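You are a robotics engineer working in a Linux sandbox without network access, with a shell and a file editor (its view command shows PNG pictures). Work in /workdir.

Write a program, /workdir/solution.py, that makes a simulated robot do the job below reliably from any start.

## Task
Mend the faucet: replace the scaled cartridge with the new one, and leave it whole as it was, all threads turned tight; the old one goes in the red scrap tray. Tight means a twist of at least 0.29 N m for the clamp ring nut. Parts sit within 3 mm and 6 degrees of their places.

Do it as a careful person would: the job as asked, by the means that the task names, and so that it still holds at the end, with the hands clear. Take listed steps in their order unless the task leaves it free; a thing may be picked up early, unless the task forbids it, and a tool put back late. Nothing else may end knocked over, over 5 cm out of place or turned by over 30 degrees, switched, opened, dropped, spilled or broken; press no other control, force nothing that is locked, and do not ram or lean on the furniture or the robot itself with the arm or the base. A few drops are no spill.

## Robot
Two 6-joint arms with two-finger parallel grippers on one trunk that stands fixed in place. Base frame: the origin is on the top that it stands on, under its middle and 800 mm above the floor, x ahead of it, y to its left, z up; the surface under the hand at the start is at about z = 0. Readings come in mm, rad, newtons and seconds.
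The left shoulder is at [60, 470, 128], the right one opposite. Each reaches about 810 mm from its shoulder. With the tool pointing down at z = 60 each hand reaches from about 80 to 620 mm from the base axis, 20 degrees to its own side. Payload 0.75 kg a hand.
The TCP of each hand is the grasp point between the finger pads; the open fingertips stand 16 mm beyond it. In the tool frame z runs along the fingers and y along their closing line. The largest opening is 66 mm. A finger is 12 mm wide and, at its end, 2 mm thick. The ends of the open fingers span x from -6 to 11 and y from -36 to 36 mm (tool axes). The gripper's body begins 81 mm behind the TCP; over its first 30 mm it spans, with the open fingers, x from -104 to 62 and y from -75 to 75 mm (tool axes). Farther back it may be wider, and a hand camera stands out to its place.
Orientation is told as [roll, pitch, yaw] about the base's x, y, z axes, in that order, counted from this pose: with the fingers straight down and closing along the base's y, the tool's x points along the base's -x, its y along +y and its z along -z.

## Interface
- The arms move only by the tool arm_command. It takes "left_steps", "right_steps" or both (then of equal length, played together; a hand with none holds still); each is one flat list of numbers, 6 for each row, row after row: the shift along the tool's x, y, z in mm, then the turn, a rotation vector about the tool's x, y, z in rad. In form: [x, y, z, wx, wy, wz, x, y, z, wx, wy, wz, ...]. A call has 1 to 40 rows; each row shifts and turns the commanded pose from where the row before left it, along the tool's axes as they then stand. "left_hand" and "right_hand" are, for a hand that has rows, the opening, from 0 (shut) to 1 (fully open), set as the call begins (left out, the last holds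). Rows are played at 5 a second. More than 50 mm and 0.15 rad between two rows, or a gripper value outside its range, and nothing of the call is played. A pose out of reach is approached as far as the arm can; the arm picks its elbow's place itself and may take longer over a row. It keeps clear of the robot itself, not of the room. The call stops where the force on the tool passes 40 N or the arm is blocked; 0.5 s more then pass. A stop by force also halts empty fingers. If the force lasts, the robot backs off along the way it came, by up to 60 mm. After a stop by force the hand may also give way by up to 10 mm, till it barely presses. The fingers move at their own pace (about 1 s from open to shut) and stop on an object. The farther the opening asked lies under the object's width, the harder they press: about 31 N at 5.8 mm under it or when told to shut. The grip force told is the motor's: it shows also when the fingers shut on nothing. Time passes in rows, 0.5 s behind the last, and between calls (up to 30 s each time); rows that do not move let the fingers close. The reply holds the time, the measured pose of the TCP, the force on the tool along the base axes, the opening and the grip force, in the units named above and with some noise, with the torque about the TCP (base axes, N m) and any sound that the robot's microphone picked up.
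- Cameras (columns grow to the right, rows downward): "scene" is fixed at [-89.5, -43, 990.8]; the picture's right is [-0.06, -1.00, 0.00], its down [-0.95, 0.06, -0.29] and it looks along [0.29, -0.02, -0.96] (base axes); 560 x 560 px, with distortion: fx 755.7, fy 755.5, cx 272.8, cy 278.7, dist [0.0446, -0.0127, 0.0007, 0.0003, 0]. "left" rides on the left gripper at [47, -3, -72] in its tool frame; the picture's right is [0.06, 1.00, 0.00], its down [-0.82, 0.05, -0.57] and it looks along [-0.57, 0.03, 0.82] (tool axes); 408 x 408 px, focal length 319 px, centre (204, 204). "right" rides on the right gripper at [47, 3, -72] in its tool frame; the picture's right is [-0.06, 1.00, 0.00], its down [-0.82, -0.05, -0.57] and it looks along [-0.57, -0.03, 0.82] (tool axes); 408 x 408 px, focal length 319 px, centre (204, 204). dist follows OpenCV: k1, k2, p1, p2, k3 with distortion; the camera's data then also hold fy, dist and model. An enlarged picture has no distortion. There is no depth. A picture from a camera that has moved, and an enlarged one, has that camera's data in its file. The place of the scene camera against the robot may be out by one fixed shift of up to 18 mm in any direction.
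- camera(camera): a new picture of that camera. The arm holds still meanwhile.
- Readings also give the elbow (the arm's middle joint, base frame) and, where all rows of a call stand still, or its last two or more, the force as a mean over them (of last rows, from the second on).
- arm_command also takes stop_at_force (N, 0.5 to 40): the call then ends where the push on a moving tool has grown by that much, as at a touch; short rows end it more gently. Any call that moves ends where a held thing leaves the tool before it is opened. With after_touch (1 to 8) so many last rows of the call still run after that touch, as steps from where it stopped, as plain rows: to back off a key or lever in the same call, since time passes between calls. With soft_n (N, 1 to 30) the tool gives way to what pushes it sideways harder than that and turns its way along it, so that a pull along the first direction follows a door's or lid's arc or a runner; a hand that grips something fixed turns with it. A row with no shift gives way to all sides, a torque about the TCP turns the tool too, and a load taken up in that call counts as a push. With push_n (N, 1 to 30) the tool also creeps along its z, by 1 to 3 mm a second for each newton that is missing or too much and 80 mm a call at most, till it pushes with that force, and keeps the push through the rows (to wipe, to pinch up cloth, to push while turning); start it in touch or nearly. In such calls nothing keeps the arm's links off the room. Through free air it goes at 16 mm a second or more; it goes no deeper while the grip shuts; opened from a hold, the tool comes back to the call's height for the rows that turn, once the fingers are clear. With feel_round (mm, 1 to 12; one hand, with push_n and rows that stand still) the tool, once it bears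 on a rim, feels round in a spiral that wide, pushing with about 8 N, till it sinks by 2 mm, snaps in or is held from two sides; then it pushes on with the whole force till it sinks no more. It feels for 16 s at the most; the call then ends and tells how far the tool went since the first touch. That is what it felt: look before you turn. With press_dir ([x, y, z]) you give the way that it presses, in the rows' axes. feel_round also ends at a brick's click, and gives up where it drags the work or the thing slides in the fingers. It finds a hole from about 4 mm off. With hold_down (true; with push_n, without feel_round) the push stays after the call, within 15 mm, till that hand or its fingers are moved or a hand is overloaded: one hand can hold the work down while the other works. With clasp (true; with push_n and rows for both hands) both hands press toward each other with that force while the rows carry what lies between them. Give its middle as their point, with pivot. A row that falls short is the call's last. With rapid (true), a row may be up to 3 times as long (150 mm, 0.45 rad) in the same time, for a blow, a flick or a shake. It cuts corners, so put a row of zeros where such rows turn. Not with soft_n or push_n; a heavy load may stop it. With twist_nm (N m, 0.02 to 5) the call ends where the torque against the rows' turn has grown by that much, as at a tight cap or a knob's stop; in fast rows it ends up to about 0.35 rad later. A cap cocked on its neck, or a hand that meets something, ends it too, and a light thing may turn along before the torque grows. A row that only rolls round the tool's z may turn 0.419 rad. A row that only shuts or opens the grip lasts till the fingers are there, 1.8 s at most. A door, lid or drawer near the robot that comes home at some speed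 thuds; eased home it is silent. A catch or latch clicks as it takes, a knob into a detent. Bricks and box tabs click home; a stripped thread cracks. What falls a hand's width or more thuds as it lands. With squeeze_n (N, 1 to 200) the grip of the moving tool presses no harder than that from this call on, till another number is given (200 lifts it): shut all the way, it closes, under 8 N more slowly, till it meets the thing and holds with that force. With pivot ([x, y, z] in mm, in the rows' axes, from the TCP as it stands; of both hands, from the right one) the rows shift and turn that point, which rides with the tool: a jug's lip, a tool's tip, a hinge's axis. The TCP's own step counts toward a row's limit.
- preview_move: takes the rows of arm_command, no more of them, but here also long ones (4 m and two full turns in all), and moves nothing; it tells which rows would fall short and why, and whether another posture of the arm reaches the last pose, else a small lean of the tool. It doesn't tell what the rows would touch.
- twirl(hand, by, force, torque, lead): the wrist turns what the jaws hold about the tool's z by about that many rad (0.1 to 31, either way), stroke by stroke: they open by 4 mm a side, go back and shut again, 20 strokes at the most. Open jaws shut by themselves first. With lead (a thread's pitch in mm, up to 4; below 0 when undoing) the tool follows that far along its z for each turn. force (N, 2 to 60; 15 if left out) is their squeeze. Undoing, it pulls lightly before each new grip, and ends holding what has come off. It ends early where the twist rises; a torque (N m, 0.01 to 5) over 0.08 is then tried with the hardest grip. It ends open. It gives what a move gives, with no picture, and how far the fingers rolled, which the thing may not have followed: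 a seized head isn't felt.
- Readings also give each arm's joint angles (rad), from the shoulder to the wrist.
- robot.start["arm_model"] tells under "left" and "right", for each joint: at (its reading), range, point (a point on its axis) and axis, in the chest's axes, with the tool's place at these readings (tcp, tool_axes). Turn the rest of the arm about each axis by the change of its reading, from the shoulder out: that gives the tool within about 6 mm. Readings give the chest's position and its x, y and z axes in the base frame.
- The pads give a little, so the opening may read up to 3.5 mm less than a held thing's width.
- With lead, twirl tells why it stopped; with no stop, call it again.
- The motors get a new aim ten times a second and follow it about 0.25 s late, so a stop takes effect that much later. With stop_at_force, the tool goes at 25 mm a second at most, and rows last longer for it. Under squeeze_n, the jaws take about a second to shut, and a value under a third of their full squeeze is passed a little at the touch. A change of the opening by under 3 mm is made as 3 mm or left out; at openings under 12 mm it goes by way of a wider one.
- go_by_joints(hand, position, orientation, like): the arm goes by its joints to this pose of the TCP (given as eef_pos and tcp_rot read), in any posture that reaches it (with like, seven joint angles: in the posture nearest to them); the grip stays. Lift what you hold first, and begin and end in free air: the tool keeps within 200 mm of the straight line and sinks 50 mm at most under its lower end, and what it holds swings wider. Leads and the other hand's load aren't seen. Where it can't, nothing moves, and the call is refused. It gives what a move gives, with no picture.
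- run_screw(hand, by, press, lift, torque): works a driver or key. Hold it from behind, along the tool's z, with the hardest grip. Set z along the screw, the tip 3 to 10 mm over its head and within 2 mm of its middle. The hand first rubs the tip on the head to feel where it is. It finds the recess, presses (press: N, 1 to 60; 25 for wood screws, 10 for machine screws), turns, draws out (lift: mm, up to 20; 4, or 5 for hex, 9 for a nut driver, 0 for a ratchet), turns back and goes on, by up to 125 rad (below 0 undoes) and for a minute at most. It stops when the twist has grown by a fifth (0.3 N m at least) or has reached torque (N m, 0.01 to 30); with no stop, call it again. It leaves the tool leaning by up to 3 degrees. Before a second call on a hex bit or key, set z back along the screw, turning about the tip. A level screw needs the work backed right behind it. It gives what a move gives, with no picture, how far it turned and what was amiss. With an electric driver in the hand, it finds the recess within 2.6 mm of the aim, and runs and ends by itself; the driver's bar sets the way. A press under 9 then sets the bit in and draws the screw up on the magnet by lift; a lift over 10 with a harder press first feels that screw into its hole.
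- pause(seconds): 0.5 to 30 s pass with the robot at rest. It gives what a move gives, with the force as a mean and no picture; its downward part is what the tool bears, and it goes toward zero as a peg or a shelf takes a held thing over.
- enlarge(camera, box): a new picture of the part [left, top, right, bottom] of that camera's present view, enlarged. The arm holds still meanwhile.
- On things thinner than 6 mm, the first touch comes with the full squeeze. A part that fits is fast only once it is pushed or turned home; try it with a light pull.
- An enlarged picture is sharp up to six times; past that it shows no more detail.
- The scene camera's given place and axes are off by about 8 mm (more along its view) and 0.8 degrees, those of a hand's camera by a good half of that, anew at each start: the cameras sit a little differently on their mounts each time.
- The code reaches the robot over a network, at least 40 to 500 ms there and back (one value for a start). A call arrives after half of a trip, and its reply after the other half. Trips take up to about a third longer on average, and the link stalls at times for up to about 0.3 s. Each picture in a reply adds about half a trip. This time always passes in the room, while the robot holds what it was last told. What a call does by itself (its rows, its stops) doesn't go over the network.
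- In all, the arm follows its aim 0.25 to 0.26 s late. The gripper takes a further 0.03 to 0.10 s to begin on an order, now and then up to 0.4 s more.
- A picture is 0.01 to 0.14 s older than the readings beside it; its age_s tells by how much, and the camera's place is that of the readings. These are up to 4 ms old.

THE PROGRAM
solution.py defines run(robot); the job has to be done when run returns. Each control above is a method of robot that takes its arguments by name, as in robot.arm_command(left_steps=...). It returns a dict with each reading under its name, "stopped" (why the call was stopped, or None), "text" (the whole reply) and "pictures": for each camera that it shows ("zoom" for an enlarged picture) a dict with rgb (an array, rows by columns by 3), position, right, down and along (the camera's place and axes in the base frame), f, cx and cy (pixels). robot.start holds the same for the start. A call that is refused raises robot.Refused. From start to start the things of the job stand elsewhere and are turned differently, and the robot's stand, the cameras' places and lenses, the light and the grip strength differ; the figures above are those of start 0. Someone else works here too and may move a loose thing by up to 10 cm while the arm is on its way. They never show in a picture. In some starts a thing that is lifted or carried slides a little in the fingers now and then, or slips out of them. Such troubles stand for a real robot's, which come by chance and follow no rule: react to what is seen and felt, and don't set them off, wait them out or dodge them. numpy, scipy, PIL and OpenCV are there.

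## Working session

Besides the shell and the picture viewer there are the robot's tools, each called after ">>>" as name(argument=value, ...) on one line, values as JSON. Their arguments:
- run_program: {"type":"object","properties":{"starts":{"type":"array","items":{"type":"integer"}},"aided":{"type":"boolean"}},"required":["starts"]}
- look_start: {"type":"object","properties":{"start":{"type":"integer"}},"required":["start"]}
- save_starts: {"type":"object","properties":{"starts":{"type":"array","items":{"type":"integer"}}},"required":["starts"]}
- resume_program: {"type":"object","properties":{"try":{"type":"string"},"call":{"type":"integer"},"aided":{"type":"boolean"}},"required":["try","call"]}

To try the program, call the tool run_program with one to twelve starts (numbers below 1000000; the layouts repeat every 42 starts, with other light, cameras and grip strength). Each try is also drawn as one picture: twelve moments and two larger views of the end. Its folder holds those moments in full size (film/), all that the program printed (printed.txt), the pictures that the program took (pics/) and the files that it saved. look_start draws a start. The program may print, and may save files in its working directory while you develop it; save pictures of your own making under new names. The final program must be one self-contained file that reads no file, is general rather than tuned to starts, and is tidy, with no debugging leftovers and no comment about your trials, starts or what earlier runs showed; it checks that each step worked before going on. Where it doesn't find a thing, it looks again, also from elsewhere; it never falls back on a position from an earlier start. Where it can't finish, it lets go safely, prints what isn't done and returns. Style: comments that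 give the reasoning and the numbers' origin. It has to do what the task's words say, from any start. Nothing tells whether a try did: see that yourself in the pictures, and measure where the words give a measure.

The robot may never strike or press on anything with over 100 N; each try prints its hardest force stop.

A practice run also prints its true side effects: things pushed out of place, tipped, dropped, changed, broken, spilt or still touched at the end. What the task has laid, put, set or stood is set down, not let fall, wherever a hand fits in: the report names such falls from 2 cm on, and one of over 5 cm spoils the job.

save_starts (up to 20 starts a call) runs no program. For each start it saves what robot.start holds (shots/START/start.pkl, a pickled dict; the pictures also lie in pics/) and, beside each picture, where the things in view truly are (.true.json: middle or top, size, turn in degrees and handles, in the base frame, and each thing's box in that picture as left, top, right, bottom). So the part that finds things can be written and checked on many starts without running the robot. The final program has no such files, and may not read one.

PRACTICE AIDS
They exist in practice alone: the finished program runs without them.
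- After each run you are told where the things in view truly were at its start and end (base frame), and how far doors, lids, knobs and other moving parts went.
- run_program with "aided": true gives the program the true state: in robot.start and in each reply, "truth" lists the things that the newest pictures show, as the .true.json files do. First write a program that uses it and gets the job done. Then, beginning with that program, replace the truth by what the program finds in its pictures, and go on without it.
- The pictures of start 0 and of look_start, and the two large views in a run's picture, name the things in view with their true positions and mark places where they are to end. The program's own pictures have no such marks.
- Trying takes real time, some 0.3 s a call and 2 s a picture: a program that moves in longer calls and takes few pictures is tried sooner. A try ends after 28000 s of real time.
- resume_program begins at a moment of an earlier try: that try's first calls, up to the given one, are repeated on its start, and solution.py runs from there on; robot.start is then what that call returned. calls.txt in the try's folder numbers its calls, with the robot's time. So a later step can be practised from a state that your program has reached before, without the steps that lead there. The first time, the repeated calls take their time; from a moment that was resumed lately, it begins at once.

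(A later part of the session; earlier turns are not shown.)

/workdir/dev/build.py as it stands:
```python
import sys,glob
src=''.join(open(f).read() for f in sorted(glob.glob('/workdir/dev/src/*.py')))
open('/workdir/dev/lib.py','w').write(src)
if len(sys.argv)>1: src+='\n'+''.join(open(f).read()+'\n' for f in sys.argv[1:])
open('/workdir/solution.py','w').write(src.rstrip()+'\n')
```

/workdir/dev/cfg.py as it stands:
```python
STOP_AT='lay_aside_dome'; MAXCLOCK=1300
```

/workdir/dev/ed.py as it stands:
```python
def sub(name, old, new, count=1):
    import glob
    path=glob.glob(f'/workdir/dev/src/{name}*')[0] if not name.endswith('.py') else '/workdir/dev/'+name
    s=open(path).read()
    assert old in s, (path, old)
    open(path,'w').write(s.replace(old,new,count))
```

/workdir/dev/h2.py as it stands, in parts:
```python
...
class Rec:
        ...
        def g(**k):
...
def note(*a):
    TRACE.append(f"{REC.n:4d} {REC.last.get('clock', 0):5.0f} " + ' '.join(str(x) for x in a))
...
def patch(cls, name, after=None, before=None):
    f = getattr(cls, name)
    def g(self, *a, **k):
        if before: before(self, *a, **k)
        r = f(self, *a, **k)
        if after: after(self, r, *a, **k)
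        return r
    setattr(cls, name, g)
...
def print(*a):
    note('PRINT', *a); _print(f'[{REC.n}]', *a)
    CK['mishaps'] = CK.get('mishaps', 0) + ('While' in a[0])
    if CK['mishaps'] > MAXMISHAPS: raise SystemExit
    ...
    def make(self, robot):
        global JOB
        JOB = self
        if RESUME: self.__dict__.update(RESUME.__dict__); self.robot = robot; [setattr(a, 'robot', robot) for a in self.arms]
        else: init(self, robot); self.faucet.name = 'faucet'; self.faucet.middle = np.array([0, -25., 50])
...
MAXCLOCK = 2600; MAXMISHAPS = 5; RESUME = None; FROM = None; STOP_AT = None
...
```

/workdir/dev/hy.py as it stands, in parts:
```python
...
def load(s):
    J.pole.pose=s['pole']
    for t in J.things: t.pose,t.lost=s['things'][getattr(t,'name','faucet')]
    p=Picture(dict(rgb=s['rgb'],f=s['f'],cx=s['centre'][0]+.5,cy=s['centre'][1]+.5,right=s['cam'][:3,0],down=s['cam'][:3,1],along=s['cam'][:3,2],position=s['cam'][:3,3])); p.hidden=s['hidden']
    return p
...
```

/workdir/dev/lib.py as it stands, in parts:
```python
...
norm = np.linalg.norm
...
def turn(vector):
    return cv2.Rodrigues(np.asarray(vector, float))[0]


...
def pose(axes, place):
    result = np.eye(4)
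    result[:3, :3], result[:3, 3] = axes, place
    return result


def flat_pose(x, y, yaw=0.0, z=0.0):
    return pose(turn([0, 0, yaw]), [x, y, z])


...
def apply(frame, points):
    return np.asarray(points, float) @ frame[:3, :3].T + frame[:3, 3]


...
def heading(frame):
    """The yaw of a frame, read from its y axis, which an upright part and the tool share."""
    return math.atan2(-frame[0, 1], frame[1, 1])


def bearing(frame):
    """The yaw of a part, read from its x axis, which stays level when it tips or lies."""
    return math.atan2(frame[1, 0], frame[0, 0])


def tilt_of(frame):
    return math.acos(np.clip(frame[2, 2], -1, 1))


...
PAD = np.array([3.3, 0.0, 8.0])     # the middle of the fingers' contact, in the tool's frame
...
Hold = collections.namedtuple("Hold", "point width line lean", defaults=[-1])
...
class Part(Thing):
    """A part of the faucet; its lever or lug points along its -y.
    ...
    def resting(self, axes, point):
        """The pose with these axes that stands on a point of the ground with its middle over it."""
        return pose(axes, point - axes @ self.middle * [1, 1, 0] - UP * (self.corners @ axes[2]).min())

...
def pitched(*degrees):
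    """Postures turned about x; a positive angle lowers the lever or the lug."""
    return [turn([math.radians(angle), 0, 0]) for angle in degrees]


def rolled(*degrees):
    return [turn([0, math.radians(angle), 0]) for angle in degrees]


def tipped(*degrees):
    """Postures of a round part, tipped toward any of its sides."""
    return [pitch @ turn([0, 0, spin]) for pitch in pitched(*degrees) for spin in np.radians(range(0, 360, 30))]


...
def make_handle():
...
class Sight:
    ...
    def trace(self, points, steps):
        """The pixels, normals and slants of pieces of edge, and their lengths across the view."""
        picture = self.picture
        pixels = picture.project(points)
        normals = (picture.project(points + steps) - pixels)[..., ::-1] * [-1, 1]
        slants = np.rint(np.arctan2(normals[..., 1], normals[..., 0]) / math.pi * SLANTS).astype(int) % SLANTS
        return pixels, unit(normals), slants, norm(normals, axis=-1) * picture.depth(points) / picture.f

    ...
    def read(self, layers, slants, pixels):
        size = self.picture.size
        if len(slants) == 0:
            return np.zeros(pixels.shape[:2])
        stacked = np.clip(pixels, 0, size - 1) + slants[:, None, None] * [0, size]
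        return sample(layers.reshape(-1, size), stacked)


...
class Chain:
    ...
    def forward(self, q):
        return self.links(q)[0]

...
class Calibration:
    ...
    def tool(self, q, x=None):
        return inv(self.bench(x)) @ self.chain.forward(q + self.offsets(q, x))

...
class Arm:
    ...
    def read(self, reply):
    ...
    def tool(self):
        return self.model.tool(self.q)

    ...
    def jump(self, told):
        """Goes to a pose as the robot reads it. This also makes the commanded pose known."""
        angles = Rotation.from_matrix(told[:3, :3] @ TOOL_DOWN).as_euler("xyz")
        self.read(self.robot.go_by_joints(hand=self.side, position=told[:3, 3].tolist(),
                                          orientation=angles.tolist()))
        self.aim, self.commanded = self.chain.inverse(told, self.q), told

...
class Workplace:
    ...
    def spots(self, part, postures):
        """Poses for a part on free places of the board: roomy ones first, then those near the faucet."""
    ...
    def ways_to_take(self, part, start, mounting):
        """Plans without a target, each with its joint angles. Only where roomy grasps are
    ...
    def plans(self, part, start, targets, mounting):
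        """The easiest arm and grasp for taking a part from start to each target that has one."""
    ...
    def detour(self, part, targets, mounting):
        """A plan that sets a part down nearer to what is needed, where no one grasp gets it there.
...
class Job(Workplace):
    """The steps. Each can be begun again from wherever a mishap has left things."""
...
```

```bash
cd /workdir; R=runs/043_start4061; grep go_by $R/calls.txt | awk '{printf "%s@%s ", $1,$2} END{print ""}'; grep camera $R/calls.txt | awk '$1<420{printf "%s ", $1} END{print ""}'; python3 - <<'E'
import cv2, numpy as np, glob, os
f=sorted(glob.glob('/workdir/runs/043_start4061/pics/*.png'), key=lambda p:int(os.path.basename(p).split('_')[0]))
print(len(f)); f=f[24:64]
a=[]
for p in f:
    im=cv2.resize(cv2.imread(p),(160,160),interpolation=cv2.INTER_AREA); cv2.putText(im,os.path.basename(p)[:5],(2,12),0,0.4,(0,255,255)); a.append(im)
cv2.imwrite('dev/a.png',np.vstack([np.hstack(a[i:i+8]) for i in range(0,40,8)]))
E
```

```text
1@2.6 2@5.2 21@61.8 39@120.3 68@190.0 76@246.6 89@292.3 93@333.6 457@1292.5 592@1647.2 651@1808.8 1034@2828.1 1411@3807.7 
3 5 7 9 11 14 17 19 23 25 27 29 32 35 37 40 41 44 46 48 50 52 70 72 74 77 79 81 83 85 87 91 95 103 116 118 120 122 125 134 148 150 152 154 157 165 178 180 182 184 187 193 208 210 212 214 217 224 238 240 242 244 247 257 272 274 276 278 281 287 301 303 305 307 310 316 330 332 334 336 338 345 358 360 362 364 366 373 387 389 391 393 395 404 419 
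291
```

View /workdir/dev/a.png

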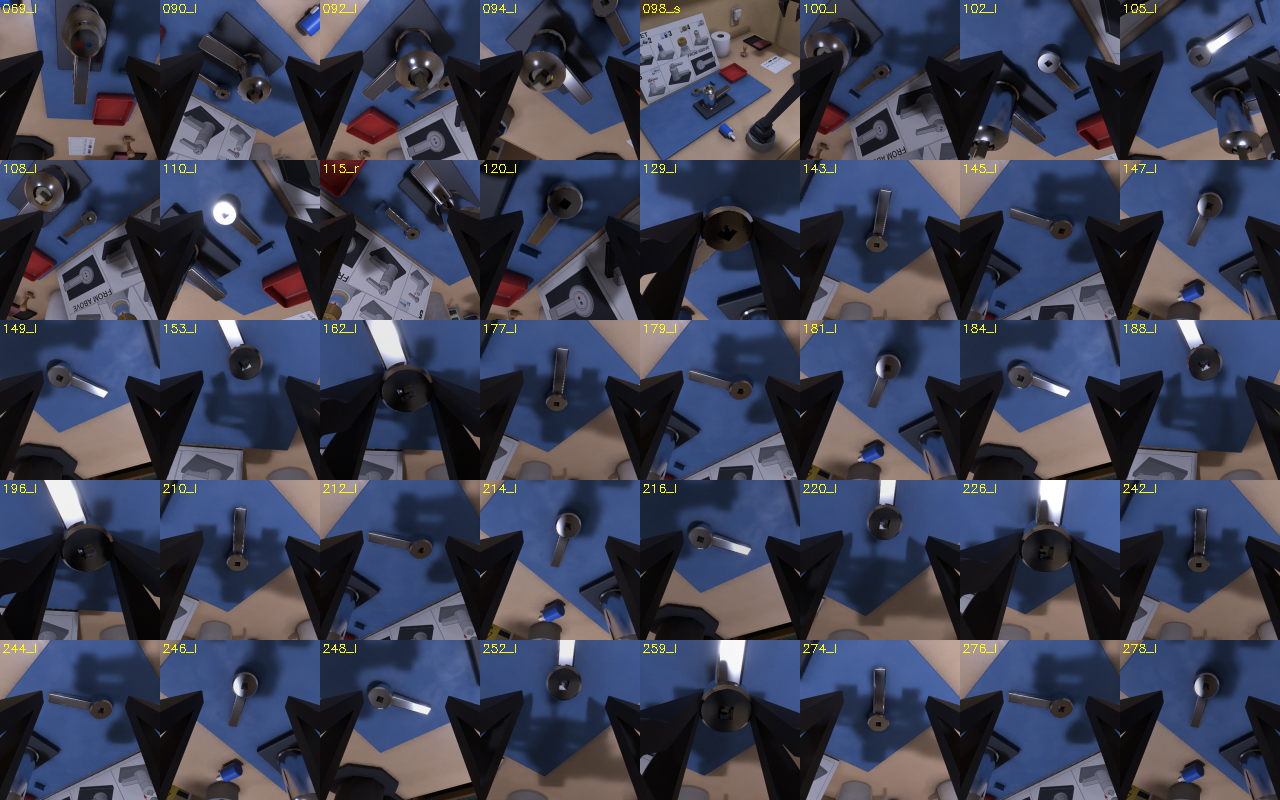

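```bash
cd /workdir/dev; export OMP_NUM_THREADS=1; cat dry.py; cat pl.py
```

```text
"""Kinematic dry run of the whole job: perfect arms and perception."""
import sys,pickle,json,time; sys.path.insert(0,'/workdir/dev')
import lib
from lib import *
np.set_printoptions(precision=0,suppress=True,linewidth=200)
class Refused(Exception): pass
class R:
    Refused=Refused
def layout(s):
    d={}
    for cam in ('scene','left','right'):
        for t in json.load(open(f'/workdir/shots/{s}/pics/000_{cam}.true.json'))['things']: d.setdefault(t['name'],t)
    f=np.array(d['dome cover']['centre'][:2]); n=d['new cartridge']
    c=np.array(n['centre'])-[*f,0]; yaw=math.radians(n['yaw']+90)
    return f,c,yaw,n['tilt']
out=[]; rows=[0]
def play(a,aims,**k):
    for aim in aims:
        rows[0]+=int(max(norm(gap(a.chain.forward(aim),a.chain.forward(a.aim))[:3])/42,abs(aim-a.aim).max()/.135))+1; a.aim=aim
    rows[0]+=3
    a.q=a.aim.copy(); a.parked=False; a.twist=0.15
    h=k.get(a.side+'_hand')
    if h is not None: a.opening=h*66 if h else a.expect
    if a.load is not None: a.load.pose=a.tool()@a.grasp
def jump(a,T): a.q=a.aim=a.chain.inverse(T,a.q)
def slide(a,goal,most,stride=4,until=None):
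    down=goal[2,3]<a.tool()[2,3]; a.sounds=''
    if down: goal=shifted(goal,z=7); a.sounds='snap'
    a.move(goal); return not down
class V: picture=1
Arm.play,Arm.jump,Arm.slide,Arm.lag,Arm.view,Arm.wait=play,jump,slide,(lambda a,q,w:0*q),(lambda a,c=():V),(lambda a:a)
Arm.give=lambda a,f:0.0
lib.print=lambda *a:None
def make(s,calibrate=False):
    f,c,yaw,tilt=layout(s%42); r=R(); r.start=pickle.load(open(f'/workdir/shots/{s%42}/start.pkl','rb'))
    J=Job(r); out.clear(); rows[0]=0
    for a in J.arms: J.park(a); a.model=Calibration(a.chain,a.mount,flat_pose(*f))
    J.pole.pose=inv(flat_pose(*f)); J.f=f
    for a in J.arms if calibrate else ():
        for x,y,z,yw in VIEWPOINTS:
            J.travel(a,first(g for g in (down_pose(x,a.sign*(y+d),z,a.sign*(yw-math.pi/2)) for d in range(0,400,20)) if a.solve(g,None,SPARE) is not None))
    J.tray.pose,J.tray.lost=flat_pose(100,-230,0,9),False
    if tilt>45: T=J.new.resting(turn([0,0,yaw+math.pi])@rolled(90)[0],c*[1,1,0])
    else: T=flat_pose(*c[:2],yaw,9)
    J.new.pose,J.new.lost=T,False
    def search(p):
        n=len(J.look_around(np.minimum(p.centre(),[999,999,50]))); out.append(f'<{n}>'); p.lost=False
        if any(norm(p.pose[2,:3]-a[2])<.01 for a in p.rightings):
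            p.pose=p.resting(turn([0,0,bearing(p.pose)])@p.upright,p.centre()*[1,1,0]+UP*9)
    J.search=search
    J.overview=lambda:[J.park(a) for a in J.arms]; J.confirm=lambda t,p:True; J.confirm_faucet=lambda p:True; J.confirm_grasp=lambda a,p:None; Job.check_handle=lambda *a: None
    take=J.take
    def take2(part,plan,sure=False):
        plan.arm.expect=plan.width; T=part.pose@plan.grasp; G=plan.target@plan.grasp
        out.append(f"{part.name.split()[0][:3]}:{plan.arm.side[0]}{180-tilt_of(T)*57.3:.0f}/{180-tilt_of(G)*57.3:.0f}w{plan.width:.0f}{plan.target[:2,3]}t{tilt_of(plan.target)*57.3:.0f}")
        return take(part,plan)
    J.take=take2
    tn=J.turn_nut
    def tn2(a,ang,lift=0):
        g=tn(a,ang,lift)
        if J.nut_turned>19: a.twist=0.7
        return g
    J.turn_nut=tn2
    return J
def dry(s,verbose=False):
    t=time.time(); J=make(s,True)
    steps=[lambda:J.search(J.new)]+[lambda p=p:J.lay_aside(p) for p in (J.handle,J.dome,J.nut)]+[J.scrap,lambda:J.put_on(J.new),lambda:J.put_on(J.nut),J.tighten,lambda:J.put_on(J.dome),lambda:J.put_on(J.handle),J.finish]
    try:
        for i,st in enumerate(steps): st()
        res='ok'
    except Mishap as e: res=f'FAIL {i} {e}'
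    print(s,J.f,res,f'{time.time()-t:.0f}s sim {rows[0]/5:.0f}',' '.join(out) if verbose or res!='ok' else '',flush=True)
    return J
if __name__=='__main__':
    for s in sys.argv[1:]: dry(int(s.rstrip('v')),s.endswith('v'))
"""planner on the true poses of dropped parts"""
from dry import *
import q
G=pickle.load(open('/workdir/dev/good.pkl','rb'))
k=int(sys.argv[1])
for i,(run,tag,nm,g,t,S) in enumerate(q.cases()):
    if i%2!=k or G.get((run,tag)) is None or tag.startswith('stand'): continue
    if len(sys.argv)>2 and run+tag.split()[1] not in sys.argv[2:]: continue
    J=make(int(run)); part=q.named(J,nm); T=G[run,tag]
    order=[J.handle,J.dome,J.nut,J.old,J.new]
    for p in order[:order.index(part)]:
        J.scrap() if p is J.old else J.lay_aside(p)
    if part in J.mounted: J.mounted.remove(part)
    part.pose=T; out.clear(); t0=time.time(); part.lost=True
    try:
        J.scrap() if part is J.old else J.put_on(part) if part is J.new else J.lay_aside(part); res='ok'
    except Mishap as e: res=f'FAIL {e}'
    print(run,nm[:4],part.middle@T[:3,:3].T+T[:3,3],f't{tilt_of(T)*57.3:.0f}',res,f'{time.time()-t0:.0f}s',' '.join(o.split(':')[-1] for o in out),flush=True)
```

```bash
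cd /workdir; python3 dev/build.py; cd dev; export OMP_NUM_THREADS=1; cat > t1.py <<'E'
import sys,pickle,time; sys.path.insert(0,'/workdir/dev')
from lib import *
np.set_printoptions(precision=1,suppress=True,linewidth=200)
n,J=pickle.load(open('/workdir/runs/044_start4061/ck_lay_aside_dome.pkl','rb')); J.failed=[]
h=J.handle
def P(T): return f"{T[:3,3].round(0)} b{bearing(T)*57.3:.0f} t{tilt_of(T)*57.3:.0f} x{T[2,0]:.2f}"
def TL(T): return f"{T[:3,3].round(0)} y{heading(T)*57.3:.0f} l{180-tilt_of(T)*57.3:.1f}"
for yaw in (-51,129):
    h.pose=h.resting(turn([0,0,math.radians(yaw)])@pitched(177)[0],np.array([-7,167,9.]))
    print('from',P(h.pose))
    for k,post in enumerate([h.upright]+h.rightings+h.reposes):
        t=time.time(); pl=list(itertools.islice(J.plans(h,h.pose,J.spots(h,[post]),False),3))
        print(k,P(pose(post,[0,0,0])),len(pl),[ (p.arm.side[0],P(p.target),TL(h.pose@p.grasp),TL(p.target@p.grasp),p.width) for p in pl[:1]], f'{time.time()-t:.0f}s')
    p=J.detour(h,lambda:J.spots(h,[h.upright]),False); print('detour',P(p.target))
E
python3 t1.py
```

```text
from [-32. 147.  40.] b-51 t177 x0.00
0 [0. 0. 0.] b0 t17 x0.00 0 [] 1s
1 [0. 0. 0.] b0 t42 x-0.67 0 [] 1s
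2 [0. 0. 0.] b0 t42 x0.67 0 [] 1s
3 [0. 0. 0.] b0 t23 x0.00 0 [] 1s
4 [0. 0. 0.] b0 t45 x0.00 0 [] 1s
5 [0. 0. 0.] b0 t56 x0.00 3 [('l', '[  1. 150.  24.] b-81 t56 x0.00', '[ 14. 184.  24.] y-141 l59.2', '[-22. 146.  80.] y-171 l67.7', 15.5)] 2s
6 [0. 0. 0.] b0 t90 x-1.00 0 [] 1s
7 [0. 0. 0.] b0 t90 x1.00 0 [] 1s
8 [0. 0. 0.] b0 t177 x0.00 3 [('l', '[-34. 146.  40.] b-51 t177 x0.00', '[-33. 144.  36.] y-111 l3.0', '[-35. 142.  36.] y-111 l3.0', 35)] 2s
detour [ -0. 169.  24.] b-81 t56 x0.00
from [ 18. 187.  40.] b129 t177 x0.00
0 [0. 0. 0.] b0 t17 x0.00 0 [] 1s
1 [0. 0. 0.] b0 t42 x-0.67 0 [] 1s
2 [0. 0. 0.] b0 t42 x0.67 0 [] 1s
3 [0. 0. 0.] b0 t23 x0.00 0 [] 1s
4 [0. 0. 0.] b0 t45 x0.00 0 [] 1s
5 [0. 0. 0.] b0 t56 x0.00 3 [('l', '[  1. 150.  24.] b-81 t56 x0.00', '[-28. 150.  24.] y39 l59.2', '[-22. 146.  80.] y-171 l67.7', 15.5)] 2s
6 [0. 0. 0.] b0 t90 x-1.00 0 [] 1s
7 [0. 0. 0.] b0 t90 x1.00 0 [] 1s
8 [0. 0. 0.] b0 t177 x0.00 3 [('l', '[ 15. 186.  40.] b129 t177 x0.00', '[ 21. 188.  36.] y9 l3.0', '[ 19. 186.  36.] y9 l3.0', 35)] 2s
detour [ -0. 169.  24.] b-81 t56 x0.00
```

```bash
cd /workdir; export OMP_NUM_THREADS=1; cat > dev/hook1.py <<'E'

FROM=('044_start4061','lay_aside_handle'); STOP_AT='lay_aside_dome'; MAXCLOCK=1292+450
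_ins=install
def install():
    _ins(); make=Job.__init__
    def make2(self,robot):
        make(self,robot); self.failed=[]
        for a in self.arms:
            a.read(robot.start); a.jump(a.chain.forward(a.q)); a.parked=True
        self.mounted.remove(self.handle); self.handle.lost=True; self.handle.pose=flat_pose(-20,170,0,20)
    Job.__init__=make2
    def d0(s,t,*a): note('AT',t.pose.round(4).tolist())
    patch(Workplace,'detour',None,d0)
E
python3 dev/build.py dev/h2.py dev/hook1.py; python3 -c "import solution"
```

```text
(no output)
```

>>> resume_program(try="043_start4061", call=457, aided=true)

```text
start 4061: the program ran to its end; ended at 1748 s after 155 calls; force stops 0; side effects: none; picture: runs/045_start4061/film.png
truly, at the start (base frame, mm): new cartridge middle [94.0, 78.0, 17.0], turned -90.0 degrees; dome cover middle [250.0, 50.0, 102.0], turned -90.0 degrees; faucet handle middle [250.0, 16.0, 136.0], turned -90.0 degrees; scrap top [350.0, -180.0, 13.0], turned -90.0 degrees; faucet body middle [250.0, 22.0, 52.0], turned -90.0 degrees; blue work board middle [290.0, 40.0, 13.0], turned -90.0 degrees; red scrap tray middle [350.0, -180.0, 23.0], turned -90.0 degrees; faucet leaflet middle [533.0, 40.0, 133.0], turned -90.0 degrees; measuring jug middle [520.0, 370.0, 73.0], turned 140.0 degrees; new toilet roll middle [560.0, -270.0, 57.0], turned 0.0 degrees; check stamp middle [450.0, -360.0, 35.0], turned -90.0 degrees
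truly, at the end (base frame, mm): new cartridge middle [94.0, 78.0, 17.0], turned -90.0 degrees; clamp ring nut middle [250.0, 49.0, 98.0], turned -90.0 degrees; dome cover middle [250.0, 49.0, 102.0], turned -90.0 degrees; faucet handle middle [242.0, 217.0, 19.0], turned -132.0 degrees; scaled cartridge middle [250.0, 48.0, 98.0], turned -90.0 degrees; scrap top [350.0, -181.0, 13.0], turned -90.0 degrees; blue work board middle [290.0, 39.0, 13.0], turned -90.0 degrees; faucet body middle [250.0, 21.0, 52.0], turned -90.0 degrees; cleaning check card middle [280.0, -440.0, 0.0], turned -88.0 degrees; check stamp middle [450.0, -360.0, 35.0], turned -90.0 degrees; faucet leaflet middle [533.0, 40.0, 133.0], turned -90.0 degrees; ink pad middle [464.0, -525.0, 7.0], turned 0.0 degrees; red scrap tray middle [350.0, -181.0, 23.0], turned -90.0 degrees; night light middle [625.0, -460.0, 163.0], turned -90.0 degrees; ink pad lid middle [535.0, -525.0, 2.0], turned to 180.0 degrees (shut 0.0, open 180.0); new toilet roll middle [560.0, -270.0, 57.0], turned 0.0 degrees
truly, parts that move: ink pad lid turns from 0 (shut) to 180 (open) degrees: 180 at the start, 180 to 180 on the way, 180 at the end; glass cleaner spray trigger turns from 0 (shut) to 20 (open) degrees: -0 at the start, -0 to -0 on the way, -0 at the end; bathroom cleaner spray trigger turns from 0 (shut) to 20 (open) degrees: -0 at the start, -0 to -0 on the way, -0 at the end
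[189] While trying to take off the handle: the handle slipped out of the fingers.
```

```bash
cd /workdir; grep -v -E "follow|AT|settle" runs/045_start4061/trace.txt | cut -c1-175 | sed 's/  */ /g'; grep AT runs/045_start4061/trace.txt | head -2
```

```text
 52 1294 == lay_aside_handle
 60 1316 identify handle 4 near [-20. 137.4 33.2] q0.39 w255 17s [ 19.5 189. 31. ] b131 t173 | true c[ -6. 167. 19.] b-49 t177 (mine c[ -5.6 166.6 21. ])
 60 1316 detour handle to [ 16.3 187.8 39.7] b131 t177 leans [ 18.3 185.5 27.4] y-110 l6.8 [ 15.4 184.9 35.6] y-110 l3.0
 62 1347 confirm handle True q0.31 [ 19.5 189.6 31. ] b131 t173 | true c[ -6. 167. 19.] b-49 t177 (mine c[ -5.6 167.1 21. ])
 67 1354 take handle True l [ 18.4 186.3 27.1] y-110 l7.0 w35.0 F[-4.5 3.1 -0.7] M0.04 grip 33.0 to [ 16.3 187.8 39.7] b131 t177
 69 1356 grasp handle q0.37 step [-0.1 -0.8 -1.4 2.9 -1.1 0.3] | true c[ -7. 168. 42.] b-49 t173 (mine c[ -7.3 167.8 41.1])
 74 1362 slide True goal 29.8 l [ 16.4 186.5 28.7] y-110 l1.3 w34.7 F[ 0.8 -0.6 3.9] M0.01
 77 1365 slide False goal 19.8 l [ 16.6 186. 26.5] y-110 l1.8 w34.7 F[-2.4 2.7 21.1] M0.03
 77 1365 let_go l [ 16.6 186. 26.5] y-110 l1.8 w34.7 F[-2.4 2.7 21.1] M0.03
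 89 1393 identify handle 4 near [ -6.7 167.4 24.8] q0.44 w353 16s [ 19.3 189. 29.6] b130 t175 | true c[ -7. 168. 19.] b-51 t177 (mine c[ -6.4 167.5 19.1])
 89 1393 detour handle to [ 16.5 187.6 39.7] b130 t177 leans [ 21.5 190.9 25.4] y40 l4.7 [ 19.2 189.9 35.9] y40 l3.0
 92 1432 confirm handle True q0.40 [ 18.6 189.7 29.6] b129 t175 | true c[ -7. 168. 19.] b-51 t177 (mine c[ -7.4 168.5 19.1])
 97 1439 take handle True l [ 21.3 191.3 26.2] y39 l4.6 w35.0 F[-2. 1.9 0.1] M0.0 grip 33.0 to [ 16.5 187.6 39.7] b130 t177
 99 1441 grasp handle q0.38 step [ 1.7 1.4 -0.6 -2.6 3.1 -0.3] | true c[ -7. 167. 46.] b-50 t176 (mine c[ -6.2 168. 47.3])
 105 1447 slide True goal 30.5 l [ 19. 190.8 30.1] y40 l7.2 w35.0 F[ 1.5 -1.3 4.2] M-0.11
 108 1450 slide False goal 20.5 l [ 19.5 190.3 26.6] y40 l7.3 w35.0 F[-2.9 4.8 20.3] M-0.08
 108 1450 let_go l [ 19.5 190.3 26.6] y40 l7.3 w35.0 F[-2.9 4.8 20.3] M-0.08
 120 1475 identify handle 4 near [ -6.1 168.8 24.8] q0.43 w337 17s [ 19.2 189.2 29.9] b131 t175 | true c[ -7. 168. 19.] b-50 t177 (mine c[ -6.3 167.4 19.4])
 120 1475 detour handle to [ 16.3 187.9 39.7] b131 t177 leans [ 22.1 189.6 25.7] y11 l4.8 [ 19.7 188.6 35.9] y11 l3.0
 123 1515 confirm handle True q0.36 [ 18.6 189.6 29.9] b132 t175 | true c[ -7. 168. 19.] b-50 t177 (mine c[ -6.4 167.3 19.4])
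 127 1521 take handle True l [ 22.3 189.4 26.3] y13 l4.9 w35.0 F[ 1.7 -1.2 -1.3] M0.04 grip 33.1 to [ 16.3 187.9 39.7] b131 t177
 129 1523 grasp handle q0.33 step [ 2. 0.5 -1.1 -0.9 4.6 -4.2] | true c[ -9. 169. 45.] b-52 t176 (mine c[ -8.3 170.1 46.9])
 135 1529 slide True goal 30.9 l [ 19.2 189.2 29.4] y15 l7.5 w34.7 F[ 1.5 -0.7 4.3] M-0.11
 138 1532 slide False goal 20.9 l [ 19.5 188.8 27. ] y15 l7.7 w34.7 F[-3.4 3.4 20.2] M-0.19
 138 1532 let_go l [ 19.5 188.8 27. ] y15 l7.7 w34.7 F[-3.4 3.4 20.2] M-0.19
 150 1557 identify handle 4 near [ -6.7 167.6 24.8] q0.41 w315 16s [ 17.4 189. 29.6] b137 t176 | true c[ -6. 164. 19.] b-43 t177 (mine c[ -5.5 164.5 19. ])
 150 1557 detour handle to [ 13.9 190.3 39.7] b137 t177 leans [ 15. 186.4 25.9] y-133 l4.5 [ 11.8 188.1 35.5] y-133 l3.0
 152 1587 confirm handle True q0.39 [ 17.3 188.7 29.6] b136 t176 | true c[ -6. 164. 19.] b-43 t177 (mine c[ -5.7 164.4 19. ])
 156 1594 take handle True l [ 14.5 186.9 26.2] y-133 l4.7 w35.0 F[-3.4 3.9 5.2] M0.03 grip 32.7 to [ 13.9 190.3 39.7] b137 t177
 158 1596 grasp handle q0.41 step [-0.1 -0.1 -0.4 -0.7 0.6 0.8] | true c[ -8. 169. 45.] b-43 t176 (mine c[ -8.9 169.3 45.1])
 163 1601 slide True goal 29.3 l [ 12.9 190.1 28.2] y-134 l3.8 w35.0 F[ 0.8 -1.4 3.9] M-0.16
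 166 1604 slide False goal 19.3 l [ 13.1 189.4 25.6] y-134 l3.8 w35.0 F[-4.3 6. 22.7] M-0.15
 166 1604 let_go l [ 13.1 189.4 25.6] y-134 l3.8 w35.0 F[-4.3 6. 22.7] M-0.15
 178 1633 identify handle 4 near [ -6.9 168.1 24.8] q0.41 w318 17s [ 17. 192.8 30.5] b136 t174 | true c[ -6. 168. 19.] b-44 t177 (mine c[ -6.4 168.5 20.7])
 178 1633 detour handle to [ -0.4 169.6 23.8] b-74 t56 leans [-25.2 149.1 24.3] y46 l50.5 [-22.8 163.2 80.3] y-164 l67.7
 181 1667 confirm handle True q0.32 [ 15.9 193.3 30.5] b137 t174 | true c[ -6. 168. 19.] b-44 t177 (mine c[ -7.1 168.7 20.7])
 188 1676 take handle True l [-26.1 149.2 26.6] y47 l49.9 w17.2 F[ 0.5 -0.1 9.1] M-0.08 grip 33.3 to [ -0.4 169.6 23.8] b-74 t56
 189 1678 STOPPED stopped in row 5 (left hand): the held thing left the tool; the commanded pose is now the measured one
 189 1678 PRINT While trying to take off the handle: the handle slipped out of the fingers.
 189 1678 let_go l [-26.3 149.6 73.7] y48 l49.6 w0.0 F[-0.4 -3.1 -0.7] M0.02
 196 1695 == lay_aside_handle
 204 1717 identify handle 4 near [ -7.9 169.6 50. ] q0.41 w308 18s [ 14.2 192.1 29.5] b137 t175 | true c[ -8. 167. 19.] b-42 t177 (mine c[ -8.4 167.3 19.1])
 204 1717 detour handle to [ 13.7 190.5 39.7] b137 t177 leans [ 11.8 189.4 25.8] y-133 l5.0 [ 11.6 188.2 35.5] y-133 l3.0
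 205 1748 ABORT clock
 205 1748 cpu 146
  60  1316 AT [[-0.6483, 0.761, -0.0252, 19.5466], [0.7579, 0.6418, -0.1167, 189.037], [-0.0727, -0.0947, -0.9929, 30.9942], [0.0, 0.0, 0.0, 1.0]]
  89  1393 AT [[-0.6432, 0.7624, -0.0716, 19.3129], [0.7656, 0.642, -0.0418, 188.9552], [0.0141, -0.0817, -0.9966, 29.6255], [0.0, 0.0, 0.0, 1.0]]
```

```bash
cd /workdir; grep -h -A0 "detour handle" runs/0[0-4]*/trace.txt -l | grep -v 045 | while read f; do echo "== $f"; grep -E "detour handle|identify handle|handle slipped|take handle" $f | cut -c1-150 | sed 's/  */ /g' | sed 's/near \[[^]]*\]//; s/F\[.*grip/grip/; s/(mine.*//' | grep -B1 -A2 detour | head -12; done | head -60; sed -n 1,60p dev/drops.py
```

```text
== runs/033_start70/trace.txt
 539 1215 identify handle 7  q0.43 w634 42s [145.3 18.5 27.3] b-54 t89 | true c[150. -17. 23.] b29 t90 
 539 1215 detour handle to [ 26.2 175.9 26.9] b-54 t90 leans [137.9 9.5 35. ] y-60 l6.4 [ 17. 182.8 34.9] y-144 l-0.0
 551 1274 take handle True l [136.6 11.7 39. ] y-60 l6.4 w20.4 grip 33.1 to [ 26.2 175.9 26.9] b-54 t90
 570 1314 identify handle 4  q0.39 w293 22s [ 22. 173.8 27.3] b-119 t88 | true c[-12. 164. 23.] b-53 t90 
 570 1314 detour handle to [ -3.2 165.2 24.5] b-119 t60 leans [ 11.2 179. 34.5] y37 l61.8 [ -0.5 155.4 34.2] y-119 l43.9
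 577 1356 take handle True l [ 9.9 177.3 34.5] y38 l61.7 w20.4 grip 32.6 to [ -3.2 165.2 24.5] b-119 t60
 596 1399 identify handle 4  q0.41 w290 21s [ -1.5 207. 29.6] b83 t175 | true c[-35. 210. 19.] b-96 t177 
 605 1447 identify handle 8  q0.42 w642 45s [ -1.4 206.5 30.5] b83 t174 | true c[-35. 210. 19.] b-96 t177 
 605 1447 detour handle to [-15.7 156.6 21.7] b143 t45 leans [-77.9 215.6 25.2] y-7 l61.8 [ 11.1 192.4 84.6] y53 l67.5
 608 1489 take handle False l [-126.8 222.1 50. ] y-7 l61.6 w65.9 grip 0.1 to [-15.7 156.6 21.7] b143 t45
 616 1511 identify handle 4  q0.43 w375 16s [ -1.5 206.1 31.1] b84 t174 | true c[-35. 210. 19.] b-96 t177 
 616 1511 detour handle to [-15.6 156.5 21.7] b144 t45 leans [-77.9 215. 24.9] y-6 l62.5 [ 11. 192.5 84.6] y54 l67.5

# ---- deliberate drops during the real job (development only) ----
_follow0 = Arm.follow
def _drop_follow(arm, path, extra=0.0):
    part = arm.load
    if part is not None and np.ndim(extra) == 0 and len(path) > 9 and part not in JOB.mounted:
        if 'rng' not in CK:
            CK['rng'] = np.random.default_rng(int(REC.start['pictures']['scene']['rgb'].sum() % 99973) + SEED)
            CK['carry'] = 0; CK['when'] = set(CK['rng'].choice(10, NDROPS, replace=False).tolist())
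        CK['carry'] += 1
        if CK['carry'] - 1 in CK['when'] or (part.name in ALWAYS and part.name not in CK):
            CK[part.name] = 1
            k = int(CK['rng'].integers(2, len(path) - 1))
            _follow0(arm, path[:k]); note('DROP', part.name, P(part.pose))
            arm.load = None; part.lost = True
            arm.play([q + arm.lag(q, arm.way) for q in (path[k:k + 2] or path[-1:] * 2)], **{arm.side + '_hand': 1.0})
            raise Mishap('DROPPED ' + part.name)
    return _follow0(arm, path, extra)
Arm.follow = _drop_follow
SEED = 0; NDROPS = 3; ALWAYS = (); MAXCLOCK = 3500; MAXMISHAPS = 8
```

```bash
cd /workdir/dev; export OMP_NUM_THREADS=1; cp -r src src_v3; grep -n -A6 "^def gap" src/10_geom.py; cat > e3.py <<'E'
from ed import sub
sub('10', '''def gap(''', '''def is_near(a, b, distance, angle):
    step = gap(a, b)
    return norm(step[:3]) < distance and norm(step[3:]) < angle


def gap(''')
sub('35', '''    # Off its rest it leans over the hub's rim onto the end of the lever.
    return Part("handle", shells, [socket] + dots, 122, holds, np.array(attitudes), pitched(16.5)[0],
                rolled(42, -42) + pitched(-22.5, -45, -56), rolled(90, -90) + pitched(177))
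''', '''    # Off its rest it leans over the hub's rim onto the end of the lever. By its centre of mass, it
    # tips upright from a roll of 60 degrees; set on its hub with the lever raised, it rolls on its side.
    return Part("handle", shells, [socket] + dots, 122, holds, np.array(attitudes), pitched(16.5)[0],
                rolled(42, -42) + pitched(-22.5, -45), [tipped(-90)[i] for i in (1, -1, 0)])
''')
sub('55', '''            steps = [gap(start @ plan.grasp, other) for other in self.failed]
            failures = sum(norm(step[:3]) < 6 and norm(step[3:]) < 0.1 for step in steps)
''', '''            failures = sum(is_near(start @ plan.grasp, other, 6, 0.1) for other in self.failed)
''')
sub('55', '''    def detour(self, part, targets, mounting):
        """A plan that sets a part down nearer to what is needed, where no one grasp gets it there.

        A hand at the table can turn a part by about 90 degrees, so it may take several of them."""
''', '''    def detour(self, part, targets, mounting, past):
        """A plan that sets a part down nearer to what is needed, where no one grasp gets it there.

        A hand at the table can turn a part by about 90 degrees, so it may take several of them.
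        Going back to one of the part's past poses would gain nothing."""
''')
sub('55', '''            for plan in self.plans(part, part.pose, self.spots(part, postures), part in self.mounted):
''', '''            spots = (spot for spot in self.spots(part, postures)
                     if not any(is_near(spot, other, 25, 0.4) for other in past))
            for plan in self.plans(part, part.pose, spots, part in self.mounted):
''')
sub('60', '''        for _ in range(12):
            sure = False
''', '''        past = []
        for _ in range(12):
            sure = False
''')
sub('60', '''            plan = direct or self.detour(part, targets, mounting)
''', '''            past.append(part.pose)
            plan = direct or self.detour(part, targets, mounting, past)
''')
E
python3 e3.py; cd ..; python3 dev/build.py; cd dev; cat > t1.py <<'E'
import sys,pickle,time; sys.path.insert(0,'/workdir/dev')
import lib
from lib import *
np.set_printoptions(precision=1,suppress=True,linewidth=200)
n,J=pickle.load(open('/workdir/runs/044_start4061/ck_lay_aside_dome.pkl','rb')); J.failed=[]
h=J.handle; g=make_handle(); h.rightings,h.reposes,h.holds=g.rightings,g.reposes,g.holds
def P(T): return f"{T[:3,3].round(0)} b{bearing(T)*57.3:.0f} t{tilt_of(T)*57.3:.0f} x{T[2,0]:.2f}"
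def TL(T): return f"z{T[2,3]:.0f} l{180-tilt_of(T)*57.3:.0f} s{T[2,1]:.2f}"
for name,post in (('D',pitched(183)[0]),('S+',pitched(7)[0]@rolled(90)[0]),('S-',pitched(7)[0]@rolled(-90)[0])):
  for yaw in (-51,40,130,-140):
    h.pose=h.resting(turn([0,0,math.radians(yaw)])@post,np.array([-7,167,9.])); t=time.time()
    p=J.detour(h,lambda:J.spots(h,[h.upright]),False,[h.pose]); print(name,yaw,p.arm.side[0],P(p.target),TL(h.pose@p.grasp),'>',TL(p.target@p.grasp),p.width,apply(p.grasp,PAD).round(),f'{time.time()-t:.0f}s')
E
python3 t1.py
```

```text
65:def gap(goal, start):
66-    """The step that nudges start into goal."""
67-    return np.r_[goal[:3, 3] - start[:3, 3], turn_vector(goal[:3, :3] @ start[:3, :3].T)]
68-
69-
70-def apply(frame, points):
71-    return np.asarray(points, float) @ frame[:3, :3].T + frame[:3, 3]
D -51 l [-24. 156.  27.] b-51 t90 x-0.50 z23 l42 s-0.03 > z35 l45 s-0.00 35 [ 0.  0. 12.] 7s
D 40 l [  3. 132.  27.] b70 t90 x-0.50 z24 l31 s-0.03 > z34 l56 s-0.00 35 [ 0.  0. 12.] 4s
D 130 l [ 17. 148.  27.] b130 t90 x-0.50 z27 l42 s0.03 > z30 l45 s0.00 35 [ 0.  0. 12.] 5s
D -140 l [-10. 171.  27.] b-110 t90 x-0.50 z27 l54 s0.03 > z32 l34 s0.00 35 [ 0.  0. 12.] 4s
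S+ -51 l [-35. 187.  21.] b39 t42 x-0.67 z31 l4 s0.00 > z39 l49 s0.74 7 [  0. -34.  16.] 1s
S+ 40 l [-27. 140.  21.] b130 t42 x-0.67 z31 l4 s0.00 > z39 l49 s0.74 7 [  0. -34.  16.] 1s
S+ 130 l [ 20. 148.  21.] b-140 t42 x-0.67 z31 l4 s-0.00 > z38 l49 s-0.74 7 [  0. -34.  16.] 1s
S+ -140 l [ -5. 201.  21.] b-20 t42 x-0.67 z32 l18 s-0.00 > z39 l49 s-0.74 7 [  0. -34.  16.] 1s
S- -51 l [  6. 137.  21.] b-141 t42 x0.67 z30 l7 s-0.00 > z39 l48 s-0.74 7 [  0. -34.  16.] 1s
S- 40 l [ 12. 195.  21.] b-20 t42 x0.67 z31 l4 s-0.00 > z39 l49 s-0.74 7 [  0. -34.  16.] 1s
S- 130 l [-22. 198.  21.] b40 t42 x0.67 z31 l4 s-0.00 > z39 l49 s-0.74 7 [  0. -34.  16.] 1s
S- -140 l [-27. 140.  21.] b160 t42 x0.67 z31 l4 s0.00 > z38 l49 s0.74 7 [  0. -34.  16.] 1s
```

```bash
cd /workdir; export OMP_NUM_THREADS=1; python3 - <<'E'
s=open('dev/hook1.py').read()
s=s.replace("self.failed=[]","self.failed=[]; g=make_handle(); h=self.handle; h.rightings,h.reposes,h.holds,h.attitudes=g.rightings,g.reposes,g.holds,g.attitudes")
s=s[:s.index("    def d0")]
open('dev/hook1.py','w').write(s)
E
python3 dev/build.py dev/h2.py dev/hook1.py; python3 -c "import solution"; cat > dev/tr.sh <<'E'
#!/bin/bash
# short trace
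grep -E "${2:-identify|detour|take|PRINT|DROP|grasp|confirm|STOP|==|RESULT}" /workdir/runs/$1/trace.txt | sed 's/  */ /g; s/near \[[^]]*\]//; s/ (mine.*//; s/F\[.*grip [0-9.]*//; s/\[ /[/g; s/\.[0-9]*\([] ]\)/\1/g; s/ to \[.*t[0-9]*$//' | cut -c1-${3:-150}
E
chmod +x dev/tr.sh
```

```text
(no output)
```

>>> resume_program(try="043_start4061", call=457, aided=true)

```text
start 4061: the program ran to its end; ended at 1702 s after 114 calls; force stops 0; side effects: none; picture: runs/046_start4061/film.png
truly, at the start (base frame, mm): new cartridge middle [94.0, 78.0, 17.0], turned -90.0 degrees; dome cover middle [250.0, 50.0, 102.0], turned -90.0 degrees; faucet handle middle [250.0, 16.0, 136.0], turned -90.0 degrees; scrap top [350.0, -180.0, 13.0], turned -90.0 degrees; faucet body middle [250.0, 22.0, 52.0], turned -90.0 degrees; blue work board middle [290.0, 40.0, 13.0], turned -90.0 degrees; red scrap tray middle [350.0, -180.0, 23.0], turned -90.0 degrees; faucet leaflet middle [533.0, 40.0, 133.0], turned -90.0 degrees; measuring jug middle [520.0, 370.0, 73.0], turned 140.0 degrees; new toilet roll middle [560.0, -270.0, 57.0], turned 0.0 degrees; check stamp middle [450.0, -360.0, 35.0], turned -90.0 degrees
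truly, at the end (base frame, mm): new cartridge middle [94.0, 78.0, 17.0], turned -90.0 degrees; clamp ring nut middle [250.0, 49.0, 98.0], turned -90.0 degrees; dome cover middle [250.0, 49.0, 102.0], turned -90.0 degrees; faucet handle middle [363.0, -12.0, 22.0], turned -87.0 degrees; scaled cartridge middle [250.0, 48.0, 98.0], turned -90.0 degrees; scrap top [350.0, -181.0, 13.0], turned -90.0 degrees; blue work board middle [290.0, 39.0, 13.0], turned -90.0 degrees; faucet body middle [250.0, 21.0, 52.0], turned -90.0 degrees; faucet leaflet middle [533.0, 40.0, 133.0], turned -90.0 degrees; red scrap tray middle [350.0, -181.0, 23.0], turned -90.0 degrees; cleaning check card middle [280.0, -440.0, 0.0], turned -88.0 degrees; check stamp middle [450.0, -360.0, 35.0], turned -90.0 degrees; ink pad middle [464.0, -525.0, 7.0], turned 0.0 degrees; new toilet roll middle [560.0, -270.0, 57.0], turned 0.0 degrees; night light middle [625.0, -460.0, 163.0], turned -90.0 degrees; ink pad lid middle [535.0, -525.0, 2.0], turned to 180.0 degrees (shut 0.0, open 180.0)
truly, parts that move: ink pad lid turns from 0 (shut) to 180 (open) degrees: 180 at the start, 180 to 180 on the way, 180 at the end
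[107] While trying to take off the handle: the handle slipped out of the fingers.
```

```bash
cd /workdir; dev/tr.sh 046_start4061 "identify|detour|take|PRINT|grasp|slide|STOP"
```

```text
 60 1316 identify handle 4  q0 w264 23s [19 188 31 ] b131 t174 | true c[-6 167 19] b-49 t177
 60 1316 detour handle to [17 147 26] b131 t90 leans [18 185 27] y71 l38 [14 145 30] y41 l45.0
 69 1366 take handle True l [16 184 27] y72 l38 w34 
 71 1371 grasp handle q0 step [-0 -0 -2 3 -6 -0] | true c[-7 149 73] b-127 t98
 76 1377 slide False goal 26 l [11 148 30] y40 l51 w34 F[-17 6 21] M1.58
 88 1403 identify handle 4  q0 w207 23s [-23 138 29] b48 t177 | true c[-48 162 19] b-131 t177
 97 1452 identify handle 8  q0 w493 37s [-23 138 29] b48 t176 | true c[-48 162 19] b-131 t177
 97 1452 detour handle to [6 133 26] b78 t90 leans [-26 139 26] y-12 l40 [2 133 30] y-12 l45.0
 106 1501 take handle True l [-22 136 29] y-10 l41 w34 
 107 1508 STOPPED stopped in row 26 (left hand): the held thing left the tool; the commanded pose is now the measured one
 107 1508 PRINT While trying to take off the handle: the handle slipped out of the fingers.
 121 1546 identify handle 4  q0 w32 24s [-58 77 25] b85 t54 | true c[-94 182 14] b-93 t23
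 132 1601 identify handle 4  q0 w403 16s [-60 176 17] b-95 t24 | true c[-94 182 14] b-93 t23
 141 1642 identify handle 8  q0 w718 23s [-59 178 17] b-92 t23 | true c[-94 182 14] b-93 t23
 152 1683 take handle True l [-69 177 35 ] y-150 l14 w35 
 154 1689 grasp handle q0 step [0 -1 -0 -1 -1 -3] | true c[111 -64 43] b-1 t1
 159 1694 slide False goal 22 l [112 -28 29 ] y-52 l9 w34 F[-1 3 10] M-0.13
```

```bash
cd /workdir; python3 dev/build.py; cd dev; export OMP_NUM_THREADS=1; cat > t2.py <<'E'
from dry import *
lib.is_from_above=lambda tool: tool[2,2]<-0.1 and abs(tool[2,1])<0.76
def TL(T): return f"z{T[2,3]:.0f} l{180-tilt_of(T)*57.3:.0f}{'F' if T[2,0]<0 else 'R'}"
for s in (29,30,0,17):
    J=make(s); h=J.handle; J.mounted.remove(h)
    h.holds=[Hold(np.array([0,y,z]),15.5,[1,0,0]) for y,z in ((-34,16.5),(-45,18),(-55,19.5),(-66,21))]
    for yaw in (-51,130):
        h.pose=h.resting(turn([0,0,math.radians(yaw)])@pitched(183)[0],np.array([-7,167,9.]))
        ways=J.ways_to_take(h,h.pose,False); res=set()
        for pl,q in ways:
            if tilt_of(h.pose@pl.grasp)>math.radians(180-25): continue
            J.ways_to_take=lambda *a:[(pl,q)]
            for ang in (-56,):
                p=list(itertools.islice(J.plans(h,h.pose,itertools.islice(J.spots(h,pitched(ang)),36),False),5))
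                if p: p0=p[0]; res.add(f"y{apply(pl.grasp,PAD)[1]:.0f}:{pl.arm.side[0]} {TL(h.pose@pl.grasp)}>{TL(p0.target@pl.grasp)} n{len(p)}")
        del J.ways_to_take
        print(s,J.f,yaw,len(ways),ways[0][0].opening,sorted(res))
E
python3 t2.py
```

```text
29 [250.  50.] -51 5 37.5 ['y-34:l z20 l42R>z66 l79F n2']
29 [250.  50.] 130 6 37.5 []
30 [250. -50.] -51 5 37.5 []
30 [250. -50.] 130 10 37.5 ['y-34:r z20 l42R>z66 l79F n5']
0 [200.   0.] -51 5 37.5 ['y-34:l z20 l42R>z66 l79F n4']
0 [200.   0.] 130 8 37.5 []
17 [250. 100.] -51 5 37.5 []
17 [250. 100.] 130 27 29.5 []
```

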